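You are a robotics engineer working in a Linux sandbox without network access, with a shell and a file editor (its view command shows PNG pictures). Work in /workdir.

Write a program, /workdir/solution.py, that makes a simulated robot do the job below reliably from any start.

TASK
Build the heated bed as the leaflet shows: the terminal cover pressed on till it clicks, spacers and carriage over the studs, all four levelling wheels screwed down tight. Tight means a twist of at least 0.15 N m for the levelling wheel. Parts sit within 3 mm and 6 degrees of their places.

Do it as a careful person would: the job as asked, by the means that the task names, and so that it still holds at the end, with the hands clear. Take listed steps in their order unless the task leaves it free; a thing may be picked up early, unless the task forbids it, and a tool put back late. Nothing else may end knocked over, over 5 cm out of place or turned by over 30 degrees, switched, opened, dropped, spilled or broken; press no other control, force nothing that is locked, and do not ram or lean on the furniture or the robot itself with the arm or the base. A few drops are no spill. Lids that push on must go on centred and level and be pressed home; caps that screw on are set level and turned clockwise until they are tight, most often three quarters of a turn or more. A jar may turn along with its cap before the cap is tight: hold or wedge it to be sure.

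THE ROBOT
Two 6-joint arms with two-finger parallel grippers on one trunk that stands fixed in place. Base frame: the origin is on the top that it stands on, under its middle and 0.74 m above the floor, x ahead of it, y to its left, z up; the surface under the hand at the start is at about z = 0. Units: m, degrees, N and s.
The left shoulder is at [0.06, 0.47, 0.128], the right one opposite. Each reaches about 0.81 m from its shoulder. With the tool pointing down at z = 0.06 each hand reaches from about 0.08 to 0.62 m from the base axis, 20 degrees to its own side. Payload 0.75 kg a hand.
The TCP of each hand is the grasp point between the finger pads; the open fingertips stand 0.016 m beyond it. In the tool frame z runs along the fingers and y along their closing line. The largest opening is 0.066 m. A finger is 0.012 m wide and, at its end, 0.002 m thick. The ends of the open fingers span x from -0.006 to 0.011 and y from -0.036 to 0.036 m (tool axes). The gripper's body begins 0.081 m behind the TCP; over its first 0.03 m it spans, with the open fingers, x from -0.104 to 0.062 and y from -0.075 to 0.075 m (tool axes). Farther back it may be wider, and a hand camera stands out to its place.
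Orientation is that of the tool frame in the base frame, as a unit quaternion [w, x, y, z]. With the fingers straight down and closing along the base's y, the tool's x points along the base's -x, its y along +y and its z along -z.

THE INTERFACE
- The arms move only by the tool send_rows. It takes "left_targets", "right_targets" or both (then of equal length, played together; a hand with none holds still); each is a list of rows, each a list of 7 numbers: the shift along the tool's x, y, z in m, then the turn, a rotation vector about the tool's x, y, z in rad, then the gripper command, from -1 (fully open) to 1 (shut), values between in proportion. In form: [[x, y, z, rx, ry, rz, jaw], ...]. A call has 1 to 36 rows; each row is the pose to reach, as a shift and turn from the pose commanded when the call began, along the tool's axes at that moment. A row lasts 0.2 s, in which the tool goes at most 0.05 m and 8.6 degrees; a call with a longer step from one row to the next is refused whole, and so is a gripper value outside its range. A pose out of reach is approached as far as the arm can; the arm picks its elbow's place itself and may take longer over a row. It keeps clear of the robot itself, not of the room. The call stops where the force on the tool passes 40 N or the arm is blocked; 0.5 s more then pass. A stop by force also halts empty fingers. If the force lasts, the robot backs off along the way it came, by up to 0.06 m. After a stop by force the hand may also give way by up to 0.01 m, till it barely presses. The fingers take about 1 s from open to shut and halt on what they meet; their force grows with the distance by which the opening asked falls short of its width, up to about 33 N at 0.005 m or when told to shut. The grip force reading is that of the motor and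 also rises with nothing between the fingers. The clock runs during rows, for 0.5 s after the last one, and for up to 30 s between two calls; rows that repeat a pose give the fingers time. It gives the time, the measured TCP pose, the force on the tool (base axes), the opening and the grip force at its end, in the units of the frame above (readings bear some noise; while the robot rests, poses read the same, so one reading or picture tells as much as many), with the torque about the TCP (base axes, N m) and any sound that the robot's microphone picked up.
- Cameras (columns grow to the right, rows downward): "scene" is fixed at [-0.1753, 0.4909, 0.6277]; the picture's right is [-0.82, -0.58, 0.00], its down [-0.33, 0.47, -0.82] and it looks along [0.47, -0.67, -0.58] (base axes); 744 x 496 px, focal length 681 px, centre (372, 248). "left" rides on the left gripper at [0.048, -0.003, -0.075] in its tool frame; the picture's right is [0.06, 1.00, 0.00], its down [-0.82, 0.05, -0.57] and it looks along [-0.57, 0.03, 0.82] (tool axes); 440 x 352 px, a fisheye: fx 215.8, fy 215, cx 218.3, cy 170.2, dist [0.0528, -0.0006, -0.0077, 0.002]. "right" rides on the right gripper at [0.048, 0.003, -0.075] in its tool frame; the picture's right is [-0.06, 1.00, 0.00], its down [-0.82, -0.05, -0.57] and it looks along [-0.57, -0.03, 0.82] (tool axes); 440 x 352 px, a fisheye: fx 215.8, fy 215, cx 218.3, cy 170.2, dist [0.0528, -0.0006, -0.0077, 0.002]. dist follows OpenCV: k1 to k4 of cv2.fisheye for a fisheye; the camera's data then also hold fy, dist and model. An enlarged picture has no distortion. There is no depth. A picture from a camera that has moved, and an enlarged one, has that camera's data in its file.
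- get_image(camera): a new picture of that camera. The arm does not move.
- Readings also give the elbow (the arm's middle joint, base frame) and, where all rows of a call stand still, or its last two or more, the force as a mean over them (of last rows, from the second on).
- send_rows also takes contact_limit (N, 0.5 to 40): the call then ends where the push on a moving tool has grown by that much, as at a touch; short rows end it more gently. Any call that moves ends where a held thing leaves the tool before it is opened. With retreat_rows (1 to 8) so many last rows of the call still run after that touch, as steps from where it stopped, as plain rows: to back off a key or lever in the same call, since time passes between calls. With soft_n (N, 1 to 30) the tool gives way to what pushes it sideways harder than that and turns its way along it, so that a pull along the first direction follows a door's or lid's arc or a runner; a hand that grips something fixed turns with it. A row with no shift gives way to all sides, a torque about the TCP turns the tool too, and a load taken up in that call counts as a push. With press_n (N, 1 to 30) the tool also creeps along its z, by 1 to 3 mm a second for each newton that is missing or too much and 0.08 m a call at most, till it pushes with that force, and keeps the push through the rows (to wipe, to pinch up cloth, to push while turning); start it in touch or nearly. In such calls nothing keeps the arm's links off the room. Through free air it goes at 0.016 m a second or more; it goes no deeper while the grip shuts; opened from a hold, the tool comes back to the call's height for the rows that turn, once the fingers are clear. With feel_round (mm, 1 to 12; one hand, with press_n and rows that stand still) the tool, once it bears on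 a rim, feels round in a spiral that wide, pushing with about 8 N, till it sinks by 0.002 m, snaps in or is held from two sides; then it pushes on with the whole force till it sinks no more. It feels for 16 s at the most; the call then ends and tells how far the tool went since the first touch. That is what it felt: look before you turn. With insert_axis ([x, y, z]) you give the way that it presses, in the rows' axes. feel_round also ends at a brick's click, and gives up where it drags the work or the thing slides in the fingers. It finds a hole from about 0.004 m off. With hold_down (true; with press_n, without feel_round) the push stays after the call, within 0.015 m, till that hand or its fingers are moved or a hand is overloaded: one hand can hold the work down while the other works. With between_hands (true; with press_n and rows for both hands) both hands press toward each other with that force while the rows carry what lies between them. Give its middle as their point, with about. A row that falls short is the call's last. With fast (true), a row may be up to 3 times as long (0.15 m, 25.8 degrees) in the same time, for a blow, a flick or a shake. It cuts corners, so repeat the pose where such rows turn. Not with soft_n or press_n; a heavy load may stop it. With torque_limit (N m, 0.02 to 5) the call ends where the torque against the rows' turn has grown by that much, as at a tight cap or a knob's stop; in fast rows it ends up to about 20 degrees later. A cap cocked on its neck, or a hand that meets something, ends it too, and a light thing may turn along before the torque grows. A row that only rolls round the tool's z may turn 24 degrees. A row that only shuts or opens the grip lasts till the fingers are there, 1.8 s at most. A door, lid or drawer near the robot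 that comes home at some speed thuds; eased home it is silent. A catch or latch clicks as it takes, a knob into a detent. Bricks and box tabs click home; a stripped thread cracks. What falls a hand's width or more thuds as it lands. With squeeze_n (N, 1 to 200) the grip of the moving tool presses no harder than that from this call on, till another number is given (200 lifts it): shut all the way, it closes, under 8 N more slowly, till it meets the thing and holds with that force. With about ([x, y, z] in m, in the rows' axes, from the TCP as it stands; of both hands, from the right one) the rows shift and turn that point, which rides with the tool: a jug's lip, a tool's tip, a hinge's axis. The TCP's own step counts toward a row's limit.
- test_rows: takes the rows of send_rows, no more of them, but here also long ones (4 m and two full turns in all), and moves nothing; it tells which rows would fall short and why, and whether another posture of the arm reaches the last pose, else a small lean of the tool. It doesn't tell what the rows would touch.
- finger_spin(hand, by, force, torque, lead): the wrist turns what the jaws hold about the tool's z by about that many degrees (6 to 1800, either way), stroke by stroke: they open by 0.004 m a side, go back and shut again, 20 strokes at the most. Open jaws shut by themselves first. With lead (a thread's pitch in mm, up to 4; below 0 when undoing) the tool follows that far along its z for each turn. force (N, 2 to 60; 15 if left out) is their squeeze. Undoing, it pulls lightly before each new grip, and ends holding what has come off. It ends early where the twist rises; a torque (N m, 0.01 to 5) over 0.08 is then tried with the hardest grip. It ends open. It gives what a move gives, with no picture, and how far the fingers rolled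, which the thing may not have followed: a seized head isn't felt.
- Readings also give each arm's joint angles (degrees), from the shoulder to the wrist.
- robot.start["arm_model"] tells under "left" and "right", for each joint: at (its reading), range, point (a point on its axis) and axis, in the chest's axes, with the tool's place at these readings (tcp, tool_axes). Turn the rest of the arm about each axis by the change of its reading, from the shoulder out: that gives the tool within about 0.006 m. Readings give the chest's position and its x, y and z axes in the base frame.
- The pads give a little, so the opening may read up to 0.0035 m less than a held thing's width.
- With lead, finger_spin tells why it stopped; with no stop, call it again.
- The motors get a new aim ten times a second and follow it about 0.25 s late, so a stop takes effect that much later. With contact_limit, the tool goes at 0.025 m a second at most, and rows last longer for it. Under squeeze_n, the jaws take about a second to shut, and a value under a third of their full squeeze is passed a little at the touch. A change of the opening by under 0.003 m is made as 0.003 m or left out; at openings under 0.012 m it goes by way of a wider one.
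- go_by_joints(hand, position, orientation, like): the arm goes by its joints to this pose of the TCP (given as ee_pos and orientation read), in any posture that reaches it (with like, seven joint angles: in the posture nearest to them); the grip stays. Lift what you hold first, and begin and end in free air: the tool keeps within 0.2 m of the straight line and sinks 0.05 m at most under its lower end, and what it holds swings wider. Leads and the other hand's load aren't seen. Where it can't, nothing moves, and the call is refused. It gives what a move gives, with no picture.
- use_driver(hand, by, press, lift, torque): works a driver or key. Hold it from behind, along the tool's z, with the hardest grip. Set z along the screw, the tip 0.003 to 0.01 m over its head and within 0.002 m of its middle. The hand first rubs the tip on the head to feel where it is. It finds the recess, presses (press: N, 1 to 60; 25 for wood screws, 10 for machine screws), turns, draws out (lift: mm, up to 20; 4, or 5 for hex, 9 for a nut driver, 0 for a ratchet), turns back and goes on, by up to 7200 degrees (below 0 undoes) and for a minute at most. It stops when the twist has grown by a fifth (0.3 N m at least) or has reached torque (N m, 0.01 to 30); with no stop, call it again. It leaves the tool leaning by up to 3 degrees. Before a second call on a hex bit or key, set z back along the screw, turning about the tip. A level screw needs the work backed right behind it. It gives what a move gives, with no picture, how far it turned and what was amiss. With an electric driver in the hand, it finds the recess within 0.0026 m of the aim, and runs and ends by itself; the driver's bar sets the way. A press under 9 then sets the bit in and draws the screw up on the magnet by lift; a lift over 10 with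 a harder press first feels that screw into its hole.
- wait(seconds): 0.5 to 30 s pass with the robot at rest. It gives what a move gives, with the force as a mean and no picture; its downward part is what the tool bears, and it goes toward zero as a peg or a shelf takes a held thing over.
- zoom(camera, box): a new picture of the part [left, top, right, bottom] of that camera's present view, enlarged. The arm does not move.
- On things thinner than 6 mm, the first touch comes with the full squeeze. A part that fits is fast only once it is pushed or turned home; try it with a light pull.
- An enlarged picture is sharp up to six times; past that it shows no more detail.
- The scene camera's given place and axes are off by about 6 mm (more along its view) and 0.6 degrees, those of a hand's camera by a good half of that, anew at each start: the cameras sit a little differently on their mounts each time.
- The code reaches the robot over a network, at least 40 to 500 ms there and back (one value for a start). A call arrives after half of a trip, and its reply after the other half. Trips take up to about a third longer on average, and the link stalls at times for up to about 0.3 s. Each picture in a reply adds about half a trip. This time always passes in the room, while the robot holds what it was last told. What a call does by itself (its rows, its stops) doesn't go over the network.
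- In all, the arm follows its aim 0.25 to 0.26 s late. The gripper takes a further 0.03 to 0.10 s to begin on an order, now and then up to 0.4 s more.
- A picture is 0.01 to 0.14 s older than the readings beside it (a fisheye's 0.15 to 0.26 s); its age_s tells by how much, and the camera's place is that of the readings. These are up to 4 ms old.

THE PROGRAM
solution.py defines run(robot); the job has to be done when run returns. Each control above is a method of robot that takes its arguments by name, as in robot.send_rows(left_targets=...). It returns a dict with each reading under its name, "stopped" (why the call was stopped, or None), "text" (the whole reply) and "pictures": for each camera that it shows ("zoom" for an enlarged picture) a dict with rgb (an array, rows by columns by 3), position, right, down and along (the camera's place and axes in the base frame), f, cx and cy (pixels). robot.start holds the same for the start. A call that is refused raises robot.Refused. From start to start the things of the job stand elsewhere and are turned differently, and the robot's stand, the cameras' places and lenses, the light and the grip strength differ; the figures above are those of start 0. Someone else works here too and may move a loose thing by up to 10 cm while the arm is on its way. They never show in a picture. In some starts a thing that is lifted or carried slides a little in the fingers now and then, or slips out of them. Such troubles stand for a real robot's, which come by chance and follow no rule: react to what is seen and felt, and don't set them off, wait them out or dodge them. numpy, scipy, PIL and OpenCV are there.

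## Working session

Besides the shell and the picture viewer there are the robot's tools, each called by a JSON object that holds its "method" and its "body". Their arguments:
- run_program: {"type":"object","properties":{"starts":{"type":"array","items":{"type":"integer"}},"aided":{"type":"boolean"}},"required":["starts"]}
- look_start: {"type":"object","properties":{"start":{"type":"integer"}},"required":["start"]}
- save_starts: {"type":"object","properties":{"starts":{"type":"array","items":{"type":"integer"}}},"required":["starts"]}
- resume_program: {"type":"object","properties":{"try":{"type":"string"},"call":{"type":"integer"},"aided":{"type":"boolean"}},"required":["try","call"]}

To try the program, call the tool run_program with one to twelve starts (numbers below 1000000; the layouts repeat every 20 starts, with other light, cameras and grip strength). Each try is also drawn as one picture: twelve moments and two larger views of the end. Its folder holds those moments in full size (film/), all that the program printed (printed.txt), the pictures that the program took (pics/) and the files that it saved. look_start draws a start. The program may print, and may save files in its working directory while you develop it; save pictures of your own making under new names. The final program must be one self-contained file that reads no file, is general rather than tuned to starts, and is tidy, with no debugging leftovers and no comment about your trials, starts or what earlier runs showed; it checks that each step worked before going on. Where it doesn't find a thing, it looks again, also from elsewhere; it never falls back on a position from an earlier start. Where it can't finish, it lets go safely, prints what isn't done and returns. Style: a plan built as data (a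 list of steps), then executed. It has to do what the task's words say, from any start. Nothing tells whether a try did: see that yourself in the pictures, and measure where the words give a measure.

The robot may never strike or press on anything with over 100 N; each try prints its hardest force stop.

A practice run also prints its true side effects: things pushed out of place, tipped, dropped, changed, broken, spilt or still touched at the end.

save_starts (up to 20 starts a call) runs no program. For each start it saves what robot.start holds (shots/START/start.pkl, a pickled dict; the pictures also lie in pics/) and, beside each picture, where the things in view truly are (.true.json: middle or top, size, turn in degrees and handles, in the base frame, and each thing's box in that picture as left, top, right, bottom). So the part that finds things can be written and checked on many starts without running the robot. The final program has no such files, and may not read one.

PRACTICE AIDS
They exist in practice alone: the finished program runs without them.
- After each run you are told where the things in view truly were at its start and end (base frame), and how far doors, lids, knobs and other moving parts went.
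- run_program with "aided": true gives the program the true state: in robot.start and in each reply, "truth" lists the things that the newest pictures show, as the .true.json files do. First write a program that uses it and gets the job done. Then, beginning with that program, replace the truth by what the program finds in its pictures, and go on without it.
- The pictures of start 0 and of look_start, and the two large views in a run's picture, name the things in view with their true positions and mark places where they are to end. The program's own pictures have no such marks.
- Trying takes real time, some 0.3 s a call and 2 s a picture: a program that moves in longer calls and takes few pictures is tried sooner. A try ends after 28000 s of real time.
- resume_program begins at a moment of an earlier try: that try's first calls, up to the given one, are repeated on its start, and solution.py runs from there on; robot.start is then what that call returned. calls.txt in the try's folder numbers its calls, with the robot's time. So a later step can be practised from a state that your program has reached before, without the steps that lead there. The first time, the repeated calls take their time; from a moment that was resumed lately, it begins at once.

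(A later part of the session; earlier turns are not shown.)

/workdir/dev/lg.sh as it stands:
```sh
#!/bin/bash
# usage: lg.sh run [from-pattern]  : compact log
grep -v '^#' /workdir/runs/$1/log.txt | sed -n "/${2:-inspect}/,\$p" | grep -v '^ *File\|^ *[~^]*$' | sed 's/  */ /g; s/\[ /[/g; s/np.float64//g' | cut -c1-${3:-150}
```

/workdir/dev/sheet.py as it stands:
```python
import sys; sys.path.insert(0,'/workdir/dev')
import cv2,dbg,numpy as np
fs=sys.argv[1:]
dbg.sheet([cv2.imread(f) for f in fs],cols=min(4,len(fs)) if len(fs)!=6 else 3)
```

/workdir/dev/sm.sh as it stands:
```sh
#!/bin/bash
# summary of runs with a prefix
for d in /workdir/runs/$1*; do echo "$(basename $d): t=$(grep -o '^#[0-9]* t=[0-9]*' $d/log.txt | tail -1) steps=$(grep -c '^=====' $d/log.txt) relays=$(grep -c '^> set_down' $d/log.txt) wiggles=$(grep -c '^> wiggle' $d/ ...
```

{"method": "run_program", "body": {"starts": [28,33,35,36,39,34], "aided": true}}

```text
start 28: the program ran to its end; ended at 1614 s after 1024 calls; force stops 0; side effects: none; picture: runs/024_start28/film.png
truly, at the start (base frame, m): silicone spacer middle [0.289, 0.2, 0.019], turned 96.0 degrees; silicone spacer middle [0.297, 0.097, 0.019], turned 27.0 degrees; silicone spacer middle [0.235, -0.028, 0.019], turned -18.0 degrees; silicone spacer middle [0.242, 0.134, 0.019], turned -106.0 degrees; bed carriage middle [0.39, 0.12, 0.019], turned -84.0 degrees; terminal cover middle [0.2, -0.202, 0.009], turned 97.0 degrees; levelling wheel middle [0.346, -0.196, 0.016], turned 81.0 degrees; levelling wheel middle [0.318, -0.28, 0.016], turned -67.0 degrees; levelling wheel middle [0.45, -0.195, 0.016], turned -95.0 degrees; levelling wheel middle [0.394, -0.264, 0.016], turned 17.0 degrees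; heated bed middle [0.35, -0.06, 0.027], turned -90.0 degrees; bed kit board middle [0.35, -0.06, 0.008], turned -90.0 degrees; heated bed leaflet middle [0.633, 0.039, 0.133], turned -85.0 degrees; folded teal t-shirt middle [0.322, -0.5, 0.052], turned -90.0 degrees; folded teal t-shirt middle [0.333, -0.501, 0.031], turned -89.0 degrees; folded teal t-shirt middle [0.324, -0.498, 0.01], turned -91.0 degrees
truly, at the end (base frame, m): silicone spacer middle [0.391, -0.109, 0.023], turned 2.0 degrees; silicone spacer middle [0.311, -0.108, 0.023], turned 175.0 degrees; silicone spacer middle [0.392, -0.014, 0.023], turned -43.0 degrees; silicone spacer middle [0.313, -0.012, 0.023], turned 72.0 degrees; bed carriage middle [0.352, -0.061, 0.04], turned -91.0 degrees; terminal cover middle [0.397, -0.061, 0.02], turned 89.0 degrees; levelling wheel middle [0.312, -0.012, 0.04], turned 76.0 degrees; levelling wheel middle [0.392, -0.013, 0.04], turned -115.0 degrees; levelling wheel middle [0.391, -0.109, 0.04], turned 121.0 degrees; levelling wheel middle [0.311, -0.108, 0.04], turned 122.0 degrees; teal t-shirt middle [0.365, 0.423, 0.039], its own corners (two of the hem, then the upper outer ends) [[0.361, 0.343, 0.006], [0.342, 0.419, 0.005], [0.464, 0.44, 0.005], [0.292, 0.363, 0.007]], the middle of its top edge [0.418, 0.514, 0.005], 17% lying open; folded teal t-shirt middle [0.322, -0.5, 0.052], turned -90.0 degrees; washing tub middle [0.375, 0.415, 0.03], turned 0.0 degrees; folded teal t-shirt middle [0.333, -0.501, 0.031], turned -89.0 degrees; folded teal t-shirt middle [0.324, -0.498, 0.01], turned -91.0 degrees; heated bed middle [0.351, -0.061, 0.027], turned -91.0 degrees
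put the carriage over the studs: the carriage has been moved
The bed is built.

start 33: the program ran to its end; ended at 1445 s after 1016 calls; force stops 0; side effects: none; picture: runs/024_start33/film.png
truly, at the start (base frame, m): silicone spacer middle [0.267, 0.222, 0.009], turned 134.0 degrees; silicone spacer middle [0.297, 0.041, 0.019], turned 55.0 degrees; silicone spacer middle [0.259, 0.013, 0.019], turned 25.0 degrees; silicone spacer middle [0.226, 0.141, 0.019], turned 122.0 degrees; bed carriage middle [0.342, 0.132, 0.019], turned 91.0 degrees; terminal cover middle [0.217, 0.03, 0.013], turned 58.0 degrees; levelling wheel middle [0.452, -0.05, 0.016], turned -160.0 degrees; levelling wheel middle [0.458, -0.19, 0.016], turned 125.0 degrees; levelling wheel middle [0.444, -0.109, 0.016], turned -3.0 degrees; levelling wheel middle [0.467, -0.248, 0.016], turned -177.0 degrees; heated bed middle [0.35, -0.06, 0.027], turned -90.0 degrees; bed kit board middle [0.35, -0.06, 0.008], turned -90.0 degrees; heated bed leaflet middle [0.633, -0.043, 0.133], turned -95.0 degrees; teal t-shirt middle [0.365, 0.423, 0.039], its own corners (two of the hem, then the upper outer ends) [[0.361, 0.343, 0.006], [0.342, 0.419, 0.005], [0.464, 0.44, 0.005], [0.292, 0.363, 0.007]], the middle of its top edge [0.418, 0.514, 0.005], 17% lying open; washing tub middle [0.375, 0.415, 0.03], turned 0.0 degrees; folded teal t-shirt middle [0.322, -0.5, 0.052], turned -90.0 degrees
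truly, at the end (base frame, m): silicone spacer middle [0.389, -0.109, 0.023], turned -44.0 degrees; silicone spacer middle [0.311, -0.108, 0.023], turned -160.0 degrees; silicone spacer middle [0.391, -0.014, 0.023], turned 27.0 degrees; silicone spacer middle [0.311, -0.013, 0.023], turned 15.0 degrees; bed carriage middle [0.351, -0.061, 0.04], turned -91.0 degrees; terminal cover middle [0.397, -0.062, 0.02], turned -91.0 degrees; levelling wheel middle [0.39, -0.11, 0.04], turned 75.0 degrees; levelling wheel middle [0.391, -0.014, 0.04], turned 64.0 degrees; levelling wheel middle [0.311, -0.013, 0.04], turned 89.0 degrees; levelling wheel middle [0.31, -0.109, 0.04], turned -89.0 degrees; teal t-shirt middle [0.365, 0.423, 0.039], its own corners (two of the hem, then the upper outer ends) [[0.361, 0.343, 0.006], [0.342, 0.419, 0.005], [0.464, 0.44, 0.005], [0.292, 0.363, 0.007]], the middle of its top edge [0.418, 0.514, 0.005], 17% lying open; folded teal t-shirt middle [0.322, -0.5, 0.052], turned -90.0 degrees; washing tub middle [0.375, 0.415, 0.03], turned 0.0 degrees; folded teal t-shirt middle [0.333, -0.501, 0.031], turned -89.0 degrees; folded teal t-shirt middle [0.324, -0.498, 0.01], turned -91.0 degrees; heated bed middle [0.351, -0.061, 0.027], turned -91.0 degrees
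press the terminal cover on: the terminal cover sits badly in the fingers
The bed is built.

start 35: the program ran to its end; ended at 1380 s after 995 calls; force stops 0; side effects: none; picture: runs/024_start35/film.png
truly, at the start (base frame, m): silicone spacer middle [0.211, 0.155, 0.008], turned -90.0 degrees; silicone spacer middle [0.235, -0.057, 0.019], turned -62.0 degrees; silicone spacer middle [0.195, -0.04, 0.009], turned -11.0 degrees; silicone spacer middle [0.21, -0.125, 0.009], turned -132.0 degrees; bed carriage middle [0.39, 0.159, 0.019], turned 44.0 degrees; terminal cover middle [0.268, 0.022, 0.017], turned 92.0 degrees; levelling wheel middle [0.313, -0.192, 0.016], turned -23.0 degrees; levelling wheel middle [0.466, -0.248, 0.016], turned 165.0 degrees; levelling wheel middle [0.401, 0.049, 0.016], turned -178.0 degrees; levelling wheel middle [0.408, -0.252, 0.016], turned 6.0 degrees; heated bed middle [0.35, -0.06, 0.027], turned -90.0 degrees; bed kit board middle [0.35, -0.06, 0.008], turned -90.0 degrees; heated bed leaflet middle [0.623, -0.069, 0.133], turned -95.0 degrees; teal t-shirt middle [0.365, 0.423, 0.039], its own corners (two of the hem, then the upper outer ends) [[0.361, 0.343, 0.006], [0.342, 0.419, 0.005], [0.464, 0.44, 0.005], [0.292, 0.363, 0.007]], the middle of its top edge [0.418, 0.514, 0.005], 17% lying open; washing tub middle [0.375, 0.415, 0.03], turned 0.0 degrees; folded teal t-shirt middle [0.322, -0.5, 0.052], turned -90.0 degrees
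truly, at the end (base frame, m): silicone spacer middle [0.393, -0.108, 0.023], turned 126.0 degrees; silicone spacer middle [0.313, -0.107, 0.023], turned 20.0 degrees; silicone spacer middle [0.313, -0.012, 0.023], turned -8.0 degrees; silicone spacer middle [0.392, -0.013, 0.023], turned -84.0 degrees; bed carriage middle [0.353, -0.06, 0.04], turned -90.0 degrees; terminal cover middle [0.399, -0.06, 0.02], turned 90.0 degrees; levelling wheel middle [0.393, -0.012, 0.04], turned -91.0 degrees; levelling wheel middle [0.313, -0.012, 0.04], turned 165.0 degrees; levelling wheel middle [0.392, -0.108, 0.04], turned 3.0 degrees; levelling wheel middle [0.312, -0.108, 0.04], turned 122.0 degrees; teal t-shirt middle [0.365, 0.423, 0.039], its own corners (two of the hem, then the upper outer ends) [[0.361, 0.343, 0.006], [0.342, 0.419, 0.005], [0.464, 0.44, 0.005], [0.292, 0.363, 0.007]], the middle of its top edge [0.418, 0.514, 0.005], 17% lying open; folded teal t-shirt middle [0.322, -0.5, 0.052], turned -90.0 degrees; washing tub middle [0.375, 0.415, 0.03], turned 0.0 degrees; folded teal t-shirt middle [0.333, -0.501, 0.031], turned -89.0 degrees; folded teal t-shirt middle [0.324, -0.498, 0.01], turned -91.0 degrees; heated bed middle [0.353, -0.06, 0.027], turned -90.0 degrees
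The bed is built.

start 36: the program ran to its end; ended at 1411 s after 977 calls; force stops 0; side effects: none; picture: runs/024_start36/film.png
truly, at the start (base frame, m): silicone spacer middle [0.405, 0.223, 0.008], turned -179.0 degrees; silicone spacer middle [0.266, -0.023, 0.019], turned 173.0 degrees; silicone spacer middle [0.239, -0.065, 0.019], turned 122.0 degrees; silicone spacer middle [0.272, 0.138, 0.019], turned 21.0 degrees; bed carriage middle [0.381, 0.083, 0.019], turned -84.0 degrees; terminal cover middle [0.244, 0.033, 0.017], turned 37.0 degrees; levelling wheel middle [0.467, -0.274, 0.016], turned -108.0 degrees; levelling wheel middle [0.329, -0.177, 0.016], turned 19.0 degrees; levelling wheel middle [0.447, -0.184, 0.016], turned 124.0 degrees; levelling wheel middle [0.391, -0.194, 0.016], turned 3.0 degrees; heated bed middle [0.35, -0.06, 0.027], turned -90.0 degrees; bed kit board middle [0.35, -0.06, 0.008], turned -90.0 degrees; folded teal t-shirt middle [0.322, -0.5, 0.052], turned -90.0 degrees; folded teal t-shirt middle [0.333, -0.501, 0.031], turned -89.0 degrees; teal t-shirt middle [0.365, 0.423, 0.039], its own corners (two of the hem, then the upper outer ends) [[0.361, 0.343, 0.006], [0.342, 0.419, 0.005], [0.464, 0.44, 0.005], [0.292, 0.363, 0.007]], the middle of its top edge [0.418, 0.514, 0.005], 17% lying open; folded teal t-shirt middle [0.324, -0.498, 0.01], turned -91.0 degrees
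truly, at the end (base frame, m): silicone spacer middle [0.391, -0.109, 0.023], turned -87.0 degrees; silicone spacer middle [0.31, -0.109, 0.023], turned 18.0 degrees; silicone spacer middle [0.392, -0.014, 0.023], turned 102.0 degrees; silicone spacer middle [0.311, -0.013, 0.023], turned 168.0 degrees; bed carriage middle [0.351, -0.061, 0.04], turned -91.0 degrees; terminal cover middle [0.397, -0.062, 0.02], turned -91.0 degrees; levelling wheel middle [0.312, -0.012, 0.04], turned -99.0 degrees; levelling wheel middle [0.392, -0.013, 0.04], turned -38.0 degrees; levelling wheel middle [0.391, -0.109, 0.04], turned -31.0 degrees; levelling wheel middle [0.311, -0.108, 0.04], turned -161.0 degrees; teal t-shirt middle [0.365, 0.423, 0.039], its own corners (two of the hem, then the upper outer ends) [[0.361, 0.343, 0.006], [0.342, 0.419, 0.005], [0.464, 0.44, 0.005], [0.292, 0.363, 0.007]], the middle of its top edge [0.418, 0.514, 0.005], 17% lying open; folded teal t-shirt middle [0.322, -0.5, 0.052], turned -90.0 degrees; washing tub middle [0.375, 0.415, 0.03], turned 0.0 degrees; folded teal t-shirt middle [0.333, -0.501, 0.031], turned -89.0 degrees; folded teal t-shirt middle [0.324, -0.498, 0.01], turned -91.0 degrees; heated bed middle [0.351, -0.061, 0.027], turned -91.0 degrees
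The bed is built.

start 39: the program ran to its end; ended at 1662 s after 1039 calls; force stops 0; side effects: none; picture: runs/024_start39/film.png
truly, at the start (base frame, m): silicone spacer middle [0.289, 0.225, 0.009], turned -3.0 degrees; silicone spacer middle [0.269, 0.048, 0.019], turned 162.0 degrees; silicone spacer middle [0.217, 0.086, 0.009], turned 95.0 degrees; silicone spacer middle [0.29, 0.083, 0.019], turned -10.0 degrees; bed carriage middle [0.401, 0.153, 0.019], turned 72.0 degrees; terminal cover middle [0.209, 0.024, 0.009], turned -79.0 degrees; levelling wheel middle [0.443, -0.054, 0.016], turned 81.0 degrees; levelling wheel middle [0.318, -0.28, 0.016], turned -67.0 degrees; levelling wheel middle [0.466, -0.281, 0.016], turned -127.0 degrees; levelling wheel middle [0.379, -0.254, 0.016], turned -4.0 degrees; heated bed middle [0.35, -0.06, 0.027], turned -90.0 degrees; bed kit board middle [0.35, -0.06, 0.008], turned -90.0 degrees; heated bed leaflet middle [0.65, -0.1, 0.133], turned -90.0 degrees; teal t-shirt middle [0.365, 0.423, 0.039], its own corners (two of the hem, then the upper outer ends) [[0.361, 0.343, 0.006], [0.342, 0.419, 0.005], [0.464, 0.44, 0.005], [0.292, 0.363, 0.007]], the middle of its top edge [0.418, 0.514, 0.005], 17% lying open; washing tub middle [0.375, 0.415, 0.03], turned 0.0 degrees; folded teal t-shirt middle [0.322, -0.5, 0.052], turned -90.0 degrees
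truly, at the end (base frame, m): silicone spacer middle [0.393, -0.108, 0.023], turned -94.0 degrees; silicone spacer middle [0.313, -0.109, 0.023], turned 160.0 degrees; silicone spacer middle [0.313, -0.013, 0.023], turned -98.0 degrees; bed carriage middle [0.353, -0.061, 0.04], turned 90.0 degrees; terminal cover middle [0.399, -0.061, 0.02], turned -90.0 degrees; levelling wheel middle [0.392, -0.109, 0.04], turned 27.0 degrees; levelling wheel middle [0.393, -0.013, 0.04], turned -116.0 degrees; levelling wheel middle [0.313, -0.013, 0.04], turned -118.0 degrees; levelling wheel middle [0.312, -0.109, 0.04], turned -163.0 degrees; teal t-shirt middle [0.365, 0.423, 0.039], its own corners (two of the hem, then the upper outer ends) [[0.361, 0.343, 0.006], [0.342, 0.419, 0.005], [0.464, 0.44, 0.005], [0.292, 0.363, 0.007]], the middle of its top edge [0.418, 0.514, 0.005], 17% lying open; folded teal t-shirt middle [0.322, -0.5, 0.052], turned -90.0 degrees; washing tub middle [0.375, 0.415, 0.03], turned 0.0 degrees; folded teal t-shirt middle [0.333, -0.501, 0.031], turned -89.0 degrees; folded teal t-shirt middle [0.324, -0.498, 0.01], turned -91.0 degrees; heated bed middle [0.353, -0.061, 0.027], turned -90.0 degrees; bed kit board middle [0.351, -0.06, 0.008], turned -90.0 degrees
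press the terminal cover on: a place is out of reach
The bed is built.

start 34: the program ran to its end; ended at 1577 s after 1110 calls; force stops 0; side effects: none; picture: runs/024_start34/film.png
truly, at the start (base frame, m): silicone spacer middle [0.218, 0.22, 0.009], turned 159.0 degrees; silicone spacer middle [0.201, 0.113, 0.009], turned -107.0 degrees; silicone spacer middle [0.288, 0.15, 0.019], turned 36.0 degrees; silicone spacer middle [0.302, 0.104, 0.019], turned 79.0 degrees; bed carriage middle [0.4, 0.157, 0.019], turned -108.0 degrees; terminal cover middle [0.219, -0.044, 0.014], turned -170.0 degrees; levelling wheel middle [0.448, -0.273, 0.016], turned -40.0 degrees; levelling wheel middle [0.379, -0.258, 0.016], turned 163.0 degrees; levelling wheel middle [0.454, -0.02, 0.016], turned -11.0 degrees; levelling wheel middle [0.417, -0.16, 0.016], turned -168.0 degrees; heated bed middle [0.35, -0.06, 0.027], turned -90.0 degrees; bed kit board middle [0.35, -0.06, 0.008], turned -90.0 degrees; teal t-shirt middle [0.365, 0.423, 0.039], its own corners (two of the hem, then the upper outer ends) [[0.361, 0.343, 0.006], [0.342, 0.419, 0.005], [0.464, 0.44, 0.005], [0.292, 0.363, 0.007]], the middle of its top edge [0.418, 0.514, 0.005], 17% lying open; heated bed leaflet middle [0.636, -0.136, 0.133], turned -95.0 degrees; washing tub middle [0.375, 0.415, 0.03], turned 0.0 degrees; folded teal t-shirt middle [0.322, -0.5, 0.052], turned -90.0 degrees
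truly, at the end (base frame, m): silicone spacer middle [0.393, -0.109, 0.023], turned -70.0 degrees; silicone spacer middle [0.313, -0.013, 0.023], turned -75.0 degrees; silicone spacer middle [0.313, -0.109, 0.023], turned -122.0 degrees; bed carriage middle [0.353, -0.061, 0.04], turned -90.0 degrees; terminal cover middle [0.398, -0.061, 0.02], turned 90.0 degrees; levelling wheel middle [0.312, -0.109, 0.04], turned 75.0 degrees; levelling wheel middle [0.393, -0.013, 0.04], turned 95.0 degrees; levelling wheel middle [0.392, -0.109, 0.04], turned 60.0 degrees; levelling wheel middle [0.313, -0.013, 0.04], turned -149.0 degrees; teal t-shirt middle [0.365, 0.423, 0.039], its own corners (two of the hem, then the upper outer ends) [[0.361, 0.343, 0.006], [0.342, 0.419, 0.005], [0.464, 0.44, 0.005], [0.292, 0.363, 0.007]], the middle of its top edge [0.418, 0.514, 0.005], 17% lying open; folded teal t-shirt middle [0.322, -0.5, 0.052], turned -90.0 degrees; washing tub middle [0.375, 0.415, 0.03], turned 0.0 degrees; folded teal t-shirt middle [0.333, -0.501, 0.031], turned -89.0 degrees; folded teal t-shirt middle [0.324, -0.498, 0.01], turned -91.0 degrees; heated bed middle [0.352, -0.061, 0.027], turned -90.0 degrees; bed kit board middle [0.351, -0.06, 0.008], turned -90.0 degrees
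put the carriage over the studs: the carriage keeps catching
The bed is built.
```

```bash
cd /workdir && dev/sm.sh 024; grep -n "out of reach" runs/024_start39/log.txt | cut -c1-300; dev/lg.sh 024_start39 "inspect" 140 | head -60
```

```text
024_start28: t=#1024 t=1614 steps=10 relays=2 wiggles=0
469:** SAY put the carriage over the studs: the carriage has been moved
1605:** SAY The bed is built.
024_start33: t=#1016 t=1445 steps=10 relays=3 wiggles=1
106:** SAY press the terminal cover on: the terminal cover sits badly in the fingers
1601:** SAY The bed is built.
024_start34: t=#1110 t=1576 steps=10 relays=3 wiggles=3
550:** SAY put the carriage over the studs: the carriage keeps catching
1758:** SAY The bed is built.
024_start35: t=#995 t=1380 steps=10 relays=2 wiggles=0
1570:** SAY The bed is built.
024_start36: t=#977 t=1411 steps=10 relays=1 wiggles=3
1538:** SAY The bed is built.
024_start39: t=#1039 t=1662 steps=10 relays=3 wiggles=3
99:** SAY press the terminal cover on: a place is out of reach
1645:** SAY The bed is built.
98:#71 t=142 send_rows L8 [195.7  20.2  46.6] F [ 1.  -6.5 -2.2] Tz -0.19 gap 42.0 0.0 left hand out of reach, approached as far as the arm can: row 1 (row 1: the arm would meet the robot's body; short by 0.003 m and 0.0 degrees)
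99:** SAY press the terminal cover on: a place is out of reach
> inspect terminal cover
 fit#65 cover n=27 score=0.94 [205. 26.7 8.6] d [-0.5 1.5 0.8 0.9 0. 12. ] tilt 89.9
> see_tipped_cover left terminal cover
 fit#67 cover n=9 score=0.97 [203.3 25.2 7.7] d [3.3 -1.5 -0.9 -0.9 1.3 0. ] tilt 91.4
 = plan left lean 35 cost 6.9 direct False closing [0.21 -0.98 -0.02] 0.9s
> pick_up terminal cover left 
 = settle 1 [2.6 -1.5 0.8 0.1 -0.5 0. ]
 fit#70 cover n=2 score=0.85 [205.4 25.9 10.8] d [0.3 -0.8 2.2 -0.1 -0.1 -0.2] tilt 90.1
** SAY press the terminal cover on: a place is out of reach
> inspect terminal cover
 fit#75 cover n=27 score=0.95 [204.7 27.1 8.4] d [-1. 1.4 0.6 0.9 0. 12.1] tilt 89.9
> see_tipped_cover left terminal cover
 fit#77 cover n=9 score=0.98 [203.5 25.2 7.8] d [-6.2 -1.8 -0.6 -0.9 1.4 -0.1] tilt 91.5
 = plan right lean -35 cost 5.6 direct False closing [-0.21 0.98 0.02] 0.9s
> pick_up terminal cover right 
 = settle 1 [-0.2 1.9 0.8 0. -0.7 0.1]
 fit#84 cover n=2 score=1.00 [205.8 24.7 7.5] d [1.1 -2.4 -1. -0.8 -1.3 0.5] tilt 91.1
 = settle 1 [0. -0. 0.7 0. 0.3 -0.1]
 = lower -0.9 F 2.0
 fit#89 cover n=1 score=1.00 [1.9 -0.2 12.3] d [-0.6 -0.2 0.1 0.1 0.3 -0.7] tilt 125.1
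 = see_held [1.9 -0.2 12.3] axis [0.82 -0. -0.57] gap 26.7
> set_down right
 = settle 1 [0.6 0.7 -0.5 0.8 -0.4 -0. ]
 = lower 0.9 F 6.5
> let_go
> inspect terminal cover
 fit#99 cover n=27 score=1.00 [130.6 -174.3 3.8] d [-0.3 0.6 -4. 0. -0.1 9.2] tilt 0.2
 = plan right lean 0 cost 8.0 direct True closing [-1. 0.01 -0. ] 0.0s
> pick_up terminal cover right 
 = settle 1 [-0.1 -0.8 -0.2 -0.1 -0.1 -0.1]
 fit#102 cover n=2 score=1.00 [130.7 -174.6 4.8] d [0.1 -0.4 1. -0.4 -0.2 -0.1] tilt 0.5
 = settle 1 [-0.1 0.1 -0. -0.3 0. -0. ]
 = lower -0.2 F 3.2
 fit#107 cover n=1 score=1.00 [3.4 -0.1 12.7] d [0.1 -0.1 -0.1 0. 0. 0.1] tilt 179.7
 = see_held [3.4 -0.1 12.7] axis [0.01 0. -1. ] gap 26.7
> line_up terminal cover
 = settle 1 [-1.6 1.5 -0.3 0.6 0.7 0.3]
 fit#111 cover n=1 score=1.00 [3.5 -0.1 14.4] d [0. 0. 1.6 -0.3 -0.5 -0.2] tilt 179.2
 = see_held [3.5 -0.1 14.4] axis [0.01 -0. -1. ] gap 26.7
 fit#112 mat n=3 score=0.96 [345.5 -58.4 13.7] d [-0.3 -0.8 0.7 0. -0.2 -0. ] tilt 0.2
 = settle 1 [-0.1 -0.2 0.1 -0. 0.1 0.1]
 fit#114 cover n=1 score=1.00 [3.4 -0.1 14.6] d [-0.1 0.1 0.3 0.1 0.1 0. ] tilt 179.3
 = see_held [3.4 -0.1 14.6] axis [0.01 -0. -1. ] gap 26.7
 fit#115 mat n=3 score=0.93 [345.8 -58.7 13.8] d [-0. -0. 0. 0. -0. 0.] tilt 0.3
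 = lower -0.1 F 2.8
 = lower 1.8 F 6.1
> let_go
 = settle 1 [0.8 0.2 -0.1 -0.2 0. 0.1]
 = lower 1.5 F 4.6
 = press None 8
> let_go
> see_seat terminal cover
 fit#134 mat n=3 score=0.96 [347.1 -57.1 13.5] d [1.3 1.6 0.5 0. -0.2 0.1] tilt 0.3
 fit#135 cover n=2 score=1.00 [393.5 -56.1 19.1] d [0.5 -0.2 -1.1 -0. 0.1 0. ] tilt 0.2
 = see_seat -1.1
checkpoint 135
===== put a spacer over stud 1
> inspect spacer
 fit#140 spacer n=18 score=1.00 [265.1 51.9 19.2] d [-0.1 0.1 -1.6 -0.1 -0.4 -0.9] tilt 0.4
 = plan right lean -10 cost 0.9 direct True closing [-0.96 0.27 -0.01] 1.4s
```

```bash
cd /workdir && dev/lg.sh 024_start34 "put the carriage" 140 | sed '/wheel down/q' | head -130
```

```text
===== put the carriage over the studs
> inspect carriage
 fit#268 carriage n=4 score=0.99 [404.8 150. 18.7] d [-1.2 0. -1.3 -0.2 0.4 5.1] tilt 0.5
 = plan left lean 20 cost 2.1 direct True closing [0.92 -0.39 -0.01] 0.0s
> pick_up carriage left 
 = settle 1 [-1.1 -0.6 -0.5 -0.8 0.4 0. ]
 fit#271 carriage n=2 score=0.81 [405.4 152.5 18. ] d [0.6 2.5 -0.7 0.2 0.3 0.2] tilt 0.7
 = settle 3 [0.4 0.6 0.4 -0.1 -0.2 -0.1]
 = lower -0.5 F 2.2
 fit#278 carriage n=1 score=0.83 [4.6 0. 12.1] d [0.6 0. -0.4 0. -0.7 -0.3] tilt 159.1
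 = see_held [4.6 0. 12.1] axis [0.36 0. -0.93] gap 44.2
> line_up carriage
 = settle 1 [-0.2 1.5 -3. 0.7 0. -0.2]
 fit#282 carriage n=1 score=0.95 [4.6 -0.1 11.9] d [-0. -0.1 -0.2 0.7 -0.7 0.2] tilt 158.4
 = see_held [4.6 -0.1 11.9] axis [0.37 0.01 -0.93] gap 44.2
 fit#283 mat n=3 score=1.00 [358.2 -64.6 14.6] d [-0. -3.5 1.6 -0.2 -0.1 0.2] tilt 0.2
 = settle 1 [0.4 -0.2 0.1 0. -0.2 -0.1]
 fit#285 carriage n=1 score=0.93 [4.7 -0.1 11.9] d [0.1 -0. 0. 0. -0.2 0.1] tilt 158.2
 = see_held [4.7 -0.1 11.9] axis [0.37 0.02 -0.93] gap 44.2
 fit#286 mat n=3 score=1.00 [358.9 -64.4 14.7] d [0.7 0.1 1.7 -0.3 -0.1 0. ] tilt 0.3
 = lower 7.3 F 12.8
> wiggle
> line_up carriage
 = settle 1 [0.2 -0. -0.2 -0.1 0.1 0.2]
 fit#292 carriage n=1 score=0.92 [4.7 -0.1 11.9] d [0. 0. -0.1 0.2 -0.5 0. ] tilt 157.7
 = see_held [4.7 -0.1 11.9] axis [0.38 0.02 -0.93] gap 44.2
 fit#293 mat n=3 score=1.00 [358.9 -65.3 14.6] d [0.1 -0.9 1.6 -0.2 -0.1 -0.1] tilt 0.2
 = settle 2 [-0.2 -0.2 -0.2 -0.1 0.2 0.2]
 fit#296 carriage n=1 score=0.92 [4.7 -0.1 11.8] d [-0. -0. -0.1 0.1 0.1 0. ] tilt 157.9
 = see_held [4.7 -0.1 11.8] axis [0.38 0.02 -0.93] gap 44.2
 fit#297 mat n=3 score=1.00 [358.9 -65. 14.6] d [-0. 0.3 1.6 -0.3 -0.1 -0. ] tilt 0.3
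 = lower 7.6 F 11.0
> wiggle
> line_up carriage
 = settle 1 [0.6 -0.6 1.3 -0.1 -0.3 -0. ]
 fit#303 carriage n=1 score=0.92 [4.6 -0.1 11.9] d [-0. 0. 0.1 0.1 -0.7 -0. ] tilt 157.1
 = see_held [4.6 -0.1 11.9] axis [0.39 0.02 -0.92] gap 44.2
 fit#304 mat n=3 score=1.00 [359.1 -65.9 14.6] d [0.3 -1. 1.6 -0.2 -0.1 -0.1] tilt 0.2
 = settle 4 [-0.5 0.3 0.2 0.1 -0.3 0.1]
 fit#309 carriage n=1 score=0.92 [4.6 -0.1 11.7] d [0. -0. -0.2 0.1 0.2 0. ] tilt 157.3
 = see_held [4.6 -0.1 11.7] axis [0.38 0.02 -0.92] gap 44.2
 fit#310 mat n=3 score=1.00 [359.4 -65.7 15.1] d [0.4 0.1 2.1 -0.2 -0.1 -0. ] tilt 0.3
 = settle 6 [0.5 -0.3 0.4 -0.2 -0.1 0. ]
 fit#317 carriage n=1 score=0.94 [4.7 -0.1 11.7] d [0. -0. 0. -0.1 0. 0. ] tilt 157.3
 = see_held [4.7 -0.1 11.7] axis [0.38 0.02 -0.92] gap 44.2
 = lower 7.2 F 12.5
> wiggle
** SAY put the carriage over the studs: the carriage keeps catching
> set_down right
 = settle 1 [0.5 -0.8 -0.3 -0.2 -0.4 -0.1]
 = lower 2.7 F 6.9
> let_go
> see_seat carriage
 fit#331 mat n=3 score=1.00 [359.2 -66.9 14.6] d [-0.1 -1.3 1.6 -0.3 -0.2 -0.2] tilt 0.4
 fit#332 carriage n=2 score=0.52 [359.4 -66.8 42.7] d [0.5 -0.2 0.2 -0.1 -0.2 0.1] tilt 0.9
 fit#334 mat n=3 score=1.00 [359.2 -67.3 14.7] d [0.1 -0.4 1.7 -0.3 -0.1 -0.1] tilt 0.4
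 fit#335 carriage n=2 score=0.52 [359.6 -67.1 44.6] d [0.6 -0.1 2. -0.2 -0.2 0.1] tilt 0.9
 = see_seat None
 fit#339 carriage n=3 score=0.55 [279.8 -57.6 19.1] d [-0.2 -1.6 -0.9 0. 0. 0.2] tilt 0.1
 fit#341 carriage n=3 score=0.96 [142.6 38. 18. ] d [-1.4 2. -2. -0.2 -0. -4.3] tilt 0.2
 = survey ('wh', 372, -266) ('wh', 439, -286) ('wh', 465, -41) ('ca', 143, 38) ('wh', 416, -181)
 = survey ('wh', 372, -266) ('wh', 439, -286) ('ca', 143, 38) ('wh', 416, -181) ('wh', 443, -37)
> inspect carriage
 fit#349 carriage n=4 score=0.95 [127. 39.2 10.1] d [1. -2.8 -9.9 0.3 -0.1 3.9] tilt 0.3
 = plan right lean 0 cost 0.0 direct True closing [-1. 0. -0.] 0.0s
> pick_up carriage right 
 = settle 1 [1.4 -0.3 -2.2 -0.5 -0.6 0.1]
 fit#354 carriage n=2 score=0.85 [130.4 39.2 9.4] d [3.4 0. -0.6 -0.4 -0.3 0.1] tilt 0.4
 = settle 3 [0.3 0.2 0.6 0. -0.1 -0.1]
 = lower -0.7 F 2.6
 fit#361 carriage n=1 score=0.87 [3.3 0.2 11. ] d [-0.3 0.2 -1.3 0.4 -0.2 0.4] tilt 179.4
 = see_held [3.3 0.2 11. ] axis [0.01 0.01 -1. ] gap 44.2
> line_up carriage
 = settle 1 [-0.2 -0.1 0.6 0.5 0.3 -0. ]
 fit#364 carriage n=1 score=0.83 [3.7 0.3 10.7] d [0.4 0.2 -0.3 0.1 -0.8 0.1] tilt 178.7
 = see_held [3.7 0.3 10.7] axis [0.02 0.01 -1. ] gap 44.2
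 fit#365 mat n=3 score=1.00 [355.8 -65.7 13.3] d [-3.4 1.5 0.3 0. 0. -0.4] tilt 0.0
 = settle 1 [-0.5 0.1 -0.1 -0. -0. -0.2]
 fit#367 carriage n=1 score=0.81 [3.8 0.4 10.4] d [0.1 0.1 -0.3 0.3 -0.2 0.1] tilt 178.4
 = see_held [3.8 0.4 10.4] axis [0.02 0.01 -1. ] gap 44.2
 fit#368 mat n=3 score=1.00 [355.5 -65.9 13.4] d [-0.2 -0.2 0.4 0. -0. -0. ] tilt 0.0
 = lower 0.1 F 3.0
 = lower 3.5 F 8.5
> let_go
> see_seat carriage
 fit#375 mat n=3 score=1.00 [356.2 -65.8 13.7] d [0.6 0.1 0.7 0. -0.1 0.1] tilt 0.1
 fit#376 carriage n=2 score=0.77 [356.5 -66. 43.9] d [0.4 -0.2 -1.9 0.2 -0.3 -0. ] tilt 0.5
 = see_seat 2.1
checkpoint 376
===== screw a wheel down on stud 1
```

```bash
cd /workdir && ls runs/024_start34/fits | grep -E "^0(28[2-6]|29[67]|317|36[78])" ; python3 dev/sheet.py runs/024_start34/fits/0285_carriage.png runs/024_start34/fits/0286_mat.png runs/024_start34/fits/0367_carriage.png runs/024_start34/fits/0368_mat.png; grep "^#28[4-9] \|^#29[01] " runs/024_start34/log.txt | cut -c1-150; for r in runs/02[124]_*; do echo $r $(dev/lg.sh $(basename $r) "put the carriage" | sed '/wheel down/q' | grep "= plan\|= lower\|wiggle" | sed 's/closing.*//; s/= lower//; s/= plan//' | tr '\n' '|'); done
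```

```text
0282.pkl
0282_carriage.png
0283.pkl
0283_mat.png
0285.pkl
0285_carriage.png
0286.pkl
0286_mat.png
0296.pkl
0296_carriage.png
0297.pkl
0297_mat.png
0317.pkl
0317_carriage.png
0367.pkl
0367_carriage.png
0368.pkl
0368_mat.png
#284 t=482 send_rows L8 [351.2 -54.8  72.3] F [-0.4 -0.1  1.6] Tz -0.1 gap 44.2 32.5
#285 zoom camera=left box=[109, 17, 330, 253]
#286 zoom camera=left box=[127, 33, 311, 230]
#287 t=484 send_rows L5 [351. -55.  67.] F [-0.3  1.8 12.8] Tz 0.11 gap 44.2 32.9
#288 t=487 send_rows L13 [351.  -55.2  66.8] F [-3.8  8.1  7.4] Tz 0.04 gap 44.2 32.9
#289 t=488 send_rows L4 [351.  -55.3  78.8] F [ 0.5 -0.7 -4.4] Tz -0.05 gap 44.2 33.0
#290 t=490 send_rows L2 [350.2 -52.   89.2] F [-2.1  4.1 -4.1] Tz -0.04 gap 44.2 32.8
#291 t=492 send_rows L8 [351.6 -54.5  81.9] F [ 0.5 -0.5  1.2] Tz -0.08 gap 44.2 32.9
runs/021_start1 left lean -20 cost 2.1 direct True | -0.5 F 3.7| 0.4 F 1.5| 3.7 F 6.3|
runs/021_start2 left lean 0 cost 0.0 direct True | -0.7 F 2.4| -0.5 F 2.4| 2.7 F 4.0|
runs/021_start5 left lean -10 cost 1.5 direct True | -1.5 F 2.7| 7.8 F 10.1|> wiggle| 2.4 F 2.9|
runs/021_start6 left lean -20 cost 3.0 direct True | -0.3 F 3.2| 7.5 F 11.7|> wiggle| 0.1 F 2.0| 2.9 F 5.7|
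runs/022_start11 left lean -20 cost 2.5 direct True | -0.7 F 3.7| 1.3 F 1.4| 2.9 F 6.9|
runs/022_start2 left lean -10 cost 1.1 direct True | 0.4 F 1.6| 6.4 F 10.4|> wiggle| 2.4 F 1.1|
runs/022_start5 left lean -20 cost 2.8 direct True | -0.2 F 2.5| -0.2 F 1.9| 2.4 F 7.4|
runs/022_start9 left lean -20 cost 2.5 direct True | 1.2 F 2.5| -0.6 F 1.4| 2.7 F 6.7|
runs/024_start28 left lean -20 cost 2.1 direct True | left lean -20 cost 2.1 direct True | 0.3 F 2.2| 1.2 F 2.2| 2.4 F 6.9|
runs/024_start33 left lean 20 cost 1.9 direct True | -0.8 F 1.9| 1.9 F 2.8| 2.0 F 8.4|
runs/024_start34 left lean 20 cost 2.1 direct True | -0.5 F 2.2| 7.3 F 12.8|> wiggle| 7.6 F 11.0|> wiggle| 7.2 F 12.5|> wiggle| 2.7 F 6.9| right lean 0 cost 0.0 direct True | -0.7 F 2.6| 0.1 F 3.0| 3.5 F 8.5|
runs/024_start35 left lean -20 cost 3.0 direct True | -0.6 F 2.7| 5.9 F 1.1| 3.2 F 6.7|
runs/024_start36 left lean -20 cost 2.1 direct True | 0.2 F 2.3| 7.5 F 13.1|> wiggle| 3.2 F 5.5|
runs/024_start39 left lean -20 cost 2.7 direct True | 0.6 F 3.2| 0.2 F 2.0| 2.4 F 4.9|
```

View /tmp/a.png

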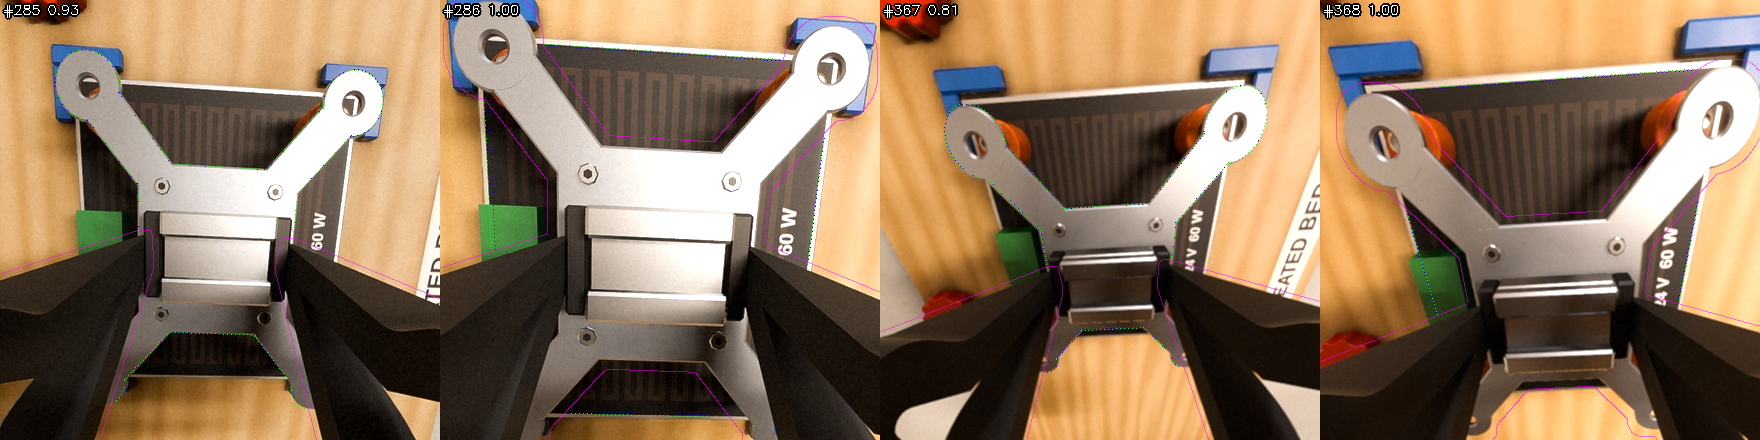

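```bash
cd /workdir && for r in runs/02[124]_*; do echo == $r; sed -n '/put the carriage/,/wheel down/p' $r/log.txt | sed -n '/^> line_up/,/^> let_go/p' | grep -v "fit#.*carriage\|zoom\|^> " | tail -11 | sed 's/send_rows //; s/Tz.*//; s/  */ /g' | grep -v "see_held\|= lower" | cut -c1-110| tail -7; done
```

```text
== runs/021_start1
 fit#252 mat n=3 score=1.00 [360.8 -57.2 13.4] d [ 0.6 1. 0.4 0. -0. 0.1] tilt 0.0
#253 t=431 L8 [351.5 -60.4 73.4] F [ 0.5 -0.7 1.4] 
#254 t=433 L8 [351.7 -61.5 75. ] F [ 0.8 -0.9 2.1] 
 = settle 2 [ 0.2 -0.5 1.1 -0.4 -0.1 0. ]
 fit#256 mat n=3 score=1.00 [360.5 -57.4 13.5] d [-0.3 -0.3 0.5 -0. -0. -0.1] tilt 0.0
#257 t=435 L5 [351.3 -61.1 61.8] F [ 0.7 -1.9 1.5] 
#258 t=436 L3 [351.6 -61.5 58.6] F [-0.4 0.4 6.3] 
== runs/021_start2
#240 t=433 L8 [353.8 -4.4 71.8] F [ 0.3 -0.1 1. ] 
#241 t=435 L8 [355.7 -3.2 73.3] F [ 1.4 -2. 2.2] 
#242 t=438 L8 [355.5 -4. 72.7] F [ 0.3 -0.8 1.7] 
 = settle 5 [ 0.5 -0.5 0.6 -0.1 -0.2 0.1]
 fit#244 mat n=3 score=1.00 [355.2 -5.1 14.7] d [ 0.3 -0. 1.7 0. -0. 0. ] tilt 0.0
#245 t=440 L5 [354.9 -4.3 57.9] F [ 1.1 -1.7 2.4] 
#246 t=442 L2 [354.7 -4.2 54.6] F [ 2.1 -2.2 4. ] 
== runs/021_start5
#339 t=576 L4 [348.4 -72.1 94.5] F [-8.2 15.1 -4.1] 
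** SAY put the carriage over the studs: the carriage sits badly in the fingers
#340 t=578 L3 [348.5 -72.5 105. ] F [-6.2 11. -2.7] 
#341 t=582 L17 [136.4 -44.8 69.8] F [ 0.9 -2.2 2. ] 
#342 t=584 L8 [133.4 -42.5 41.3] F [ 0. -2.1 2.7] 
 = settle 1 [ 0.9 2.6 -0.4 0.1 -0.6 0.1]
#343 t=586 L6 [133.5 -42.4 26.1] F [ 1.7 -1. 2.9] 
== runs/021_start6
#258 t=426 L8 [357.9 -45.5 64.5] F [ 0.6 -1.3 1.7] 
#259 t=428 L8 [360.8 -43.9 65.7] F [ 1.5 -0.1 1.6] 
#260 t=431 L8 [358.8 -45. 65.6] F [ 1.2 -1.6 1.9] 
 = settle 5 [-0.1 -0.1 -0.3 -0.1 -0.1 -0. ]
 fit#262 mat n=3 score=1.00 [352.3 -60.4 13.3] d [ 0.2 -0.5 0.3 0.1 -0. 0. ] tilt 0.1
#263 t=433 L5 [358.5 -45.1 53.5] F [ 1.1 -1.2 2. ] 
#264 t=434 L3 [358.8 -45.4 49.7] F [ 1.3 -1.6 5.7] 
== runs/022_start11
#269 t=438 L8 [351.7 -59.1 72.3] F [ 1.5 -3.3 1.6] 
#270 t=440 L8 [351.8 -59.2 72.5] F [ 1.5 -2.6 1.1] 
#271 t=442 L8 [352.6 -60.2 75.6] F [ 1.7 -1.1 1.9] 
 = settle 4 [ 0.5 -0.3 1.6 -0.2 -0. 0.1]
 fit#273 mat n=3 score=1.00 [352.2 -58.1 13.5] d [ 0.3 -0.4 0.5 -0. -0. 0. ] tilt 0.0
#274 t=444 L5 [352.2 -60.3 63. ] F [ 0.1 -0.9 1.4] 
#275 t=445 L3 [352.1 -60.7 58.1] F [-0.1 -0.7 6.9] 
== runs/022_start2
 = settle 1 [-0. -0.5 -0.2 0.1 -0.2 -0. ]
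 fit#252 mat n=3 score=1.00 [354.9 -5.3 13.7] d [ 0.5 0.2 0.7 0. 0. -0. ] tilt 0.0
#253 t=461 L9 [353.2 -7.1 73.7] F [ 0.7 -1.1 1.5] 
 = settle 1 [ 0.4 -0.2 0.1 -0.1 0.2 -0.1]
#255 t=463 L5 [353.1 -7.8 67.6] F [ 0.8 0.6 10.4] 
#256 t=467 L13 [351.5 -6.5 57.2] F [-0.7 0.5 0.8] 
#257 t=468 L1 [352.1 -7.4 57.1] F [ 1.5 -1.7 1.1] 
== runs/022_start5
 fit#268 mat n=3 score=1.00 [344.5 -56.3 13.3] d [ 0.9 0.7 0.3 0.1 -0. -0.1] tilt 0.1
#269 t=451 L8 [349.1 -66. 66.8] F [-0.7 0.7 1.6] 
#270 t=454 L9 [348.3 -66. 70.3] F [ 1.2 -1.9 0.9] 
 = settle 2 [ 0.1 -0.2 1.6 -0.1 -0.1 0.1]
 fit#272 mat n=3 score=1.00 [344.4 -56.2 13.2] d [-0. 0.1 0.2 0.2 -0. 0.1] tilt 0.2
#273 t=456 L5 [348.4 -65.8 55.8] F [ 1.4 -1.3 1.9] 
#274 t=457 L3 [348.6 -66. 51.9] F [ 1.5 -1.6 7.4] 
== runs/022_start9
#274 t=448 L8 [348.2 -65.2 77.1] F [ 1. -0.6 2.9] 
#275 t=450 L8 [346.5 -65.1 75.6] F [ 0.9 -1.8 0.7] 
#276 t=453 L8 [347. -65.2 75.9] F [ 1.6 -2.7 0.9] 
 = settle 3 [-0.5 -0.2 -0.5 -0. 0. -0. ]
 fit#278 mat n=3 score=1.00 [353.7 -55.5 13.3] d [ 0.3 0.1 0.3 -0. -0. -0. ] tilt 0.0
#279 t=455 L5 [347.2 -65.4 63.2] F [-1.3 2.5 1.4] 
#280 t=456 L2 [347.7 -66. 60. ] F [ 1. -2.4 6.7] 
== runs/024_start28
 = settle 7 [ 0.2 0.2 -1.6 -0. 0.2 0. ]
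 fit#293 mat n=3 score=1.00 [361.6 -62.3 14. ] d [ 0.8 0.6 1. 0.2 -0. 0.1] tilt 0.2
#294 t=548 L8 [352.4 -55.9 71. ] F [ 0.8 -0.7 2.6] 
#295 t=550 L8 [353.1 -55.2 69.3] F [ 1.1 -1.4 1.8] 
 = settle 2 [ 0.2 -0.1 -0.2 0.1 0. 0.2]
#297 t=552 L5 [353.1 -55.2 58.2] F [ 1.4 -2.4 2.2] 
#298 t=553 L3 [353.4 -55.4 52.9] F [ 2. -2.3 6.9] 
== runs/024_start33
#283 t=475 L8 [353.3 -47.1 69.4] F [ 2.4 -2.2 0.7] 
#284 t=477 L8 [353.6 -47.1 70.8] F [ 1.9 -1.2 2.1] 
#285 t=479 L8 [352.7 -46.1 68.9] F [ 1.2 -2.7 1.7] 
 = settle 5 [-0.4 0.3 -0.9 -0. 0. 0.1]
 fit#287 mat n=3 score=1.00 [368.4 -68.1 13.8] d [ 0.1 0.1 0.8 0.1 -0.1 -0.1] tilt 0.2
#288 t=481 L4 [353. -46.2 59. ] F [ 0.9 -1. 2.8] 
#289 t=482 L3 [353. -46.7 52.6] F [ 2.7 -3.2 8.4] 
== runs/024_start34
 = settle 1 [-0.2 -0.1 0.6 0.5 0.3 -0. ]
 fit#365 mat n=3 score=1.00 [355.8 -65.7 13.3] d [-3.4 1.5 0.3 0. 0. -0.4] tilt 0.0
#366 t=626 R8 [350.4 -56. 69.3] F [0. 1.2 1.1] 
 = settle 1 [-0.5 0.1 -0.1 -0. -0. -0.2]
 fit#368 mat n=3 score=1.00 [355.5 -65.9 13.4] d [-0.2 -0.2 0.4 0. -0. -0. ] tilt 0.0
#369 t=627 R5 [350.8 -56.3 56.8] F [-0.5 1.6 3. ] 
#370 t=628 R3 [351. -56.2 53.7] F [0.6 1.5 8.5] 
== runs/024_start35
#253 t=415 L9 [348. -59.9 68. ] F [-2.3 2.9 0.6] 
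#254 t=418 L8 [349.5 -59.7 64.8] F [ 3.5 -4.5 0. ] 
#255 t=420 L9 [348.9 -60.2 67.6] F [ 3.7 -6. 0.8] 
 = settle 4 [-0.2 0.5 -1. 0. 0.1 0.2]
 fit#257 mat n=3 score=1.00 [346.6 -52.4 13.5] d [ 0.1 -0.1 0.5 0.1 -0. -0. ] tilt 0.1
#258 t=422 L4 [349.5 -61.4 62.1] F [-0.2 -0.4 1.1] 
#259 t=423 L5 [349.2 -61.3 52.9] F [ 0.2 -0.6 6.7] 
== runs/024_start36
 fit#257 mat n=3 score=1.00 [350. -62.1 13.3] d [ 0.2 -0.5 0.3 -0.2 0. -0. ] tilt 0.2
#258 t=446 L8 [348.4 -69.8 76.1] F [ 2.2 -2.5 2.4] 
 = settle 1 [ 0.3 0.1 1.4 -0.1 -0.2 0.2]
 fit#260 mat n=3 score=1.00 [349.9 -61.9 12.6] d [-0.1 0.2 -0.4 -0.1 0. 0.1] tilt 0.1
#261 t=448 L5 [347.9 -70.4 69. ] F [ 1.3 -1.9 13.1] 
#262 t=451 L13 [346.3 -70.4 58.5] F [ 2.7 -1.9 1.9] 
#263 t=452 L2 [346.6 -70.6 58.2] F [ 1.9 -1.2 5.5] 
== runs/024_start39
#329 t=625 L8 [350.5 -57.9 75.1] F [ 0.3 -0.5 1.6] 
 = settle 4 [-0.5 -0.5 0.4 -0.1 -0.1 0. ]
#331 t=628 L8 [351.2 -56.9 73.9] F [-0.3 1.6 1.5] 
#332 t=630 L8 [351.4 -57.5 74.8] F [ 0.6 -0.9 2.5] 
 = settle 2 [ 0.4 -0. 0.1 -0.2 -0.1 0.1]
#334 t=632 L5 [352. -57.6 62.5] F [0.7 0.1 2. ] 
#335 t=633 L3 [351.8 -58.1 58.2] F [ 1. -0.1 4.9] 
```

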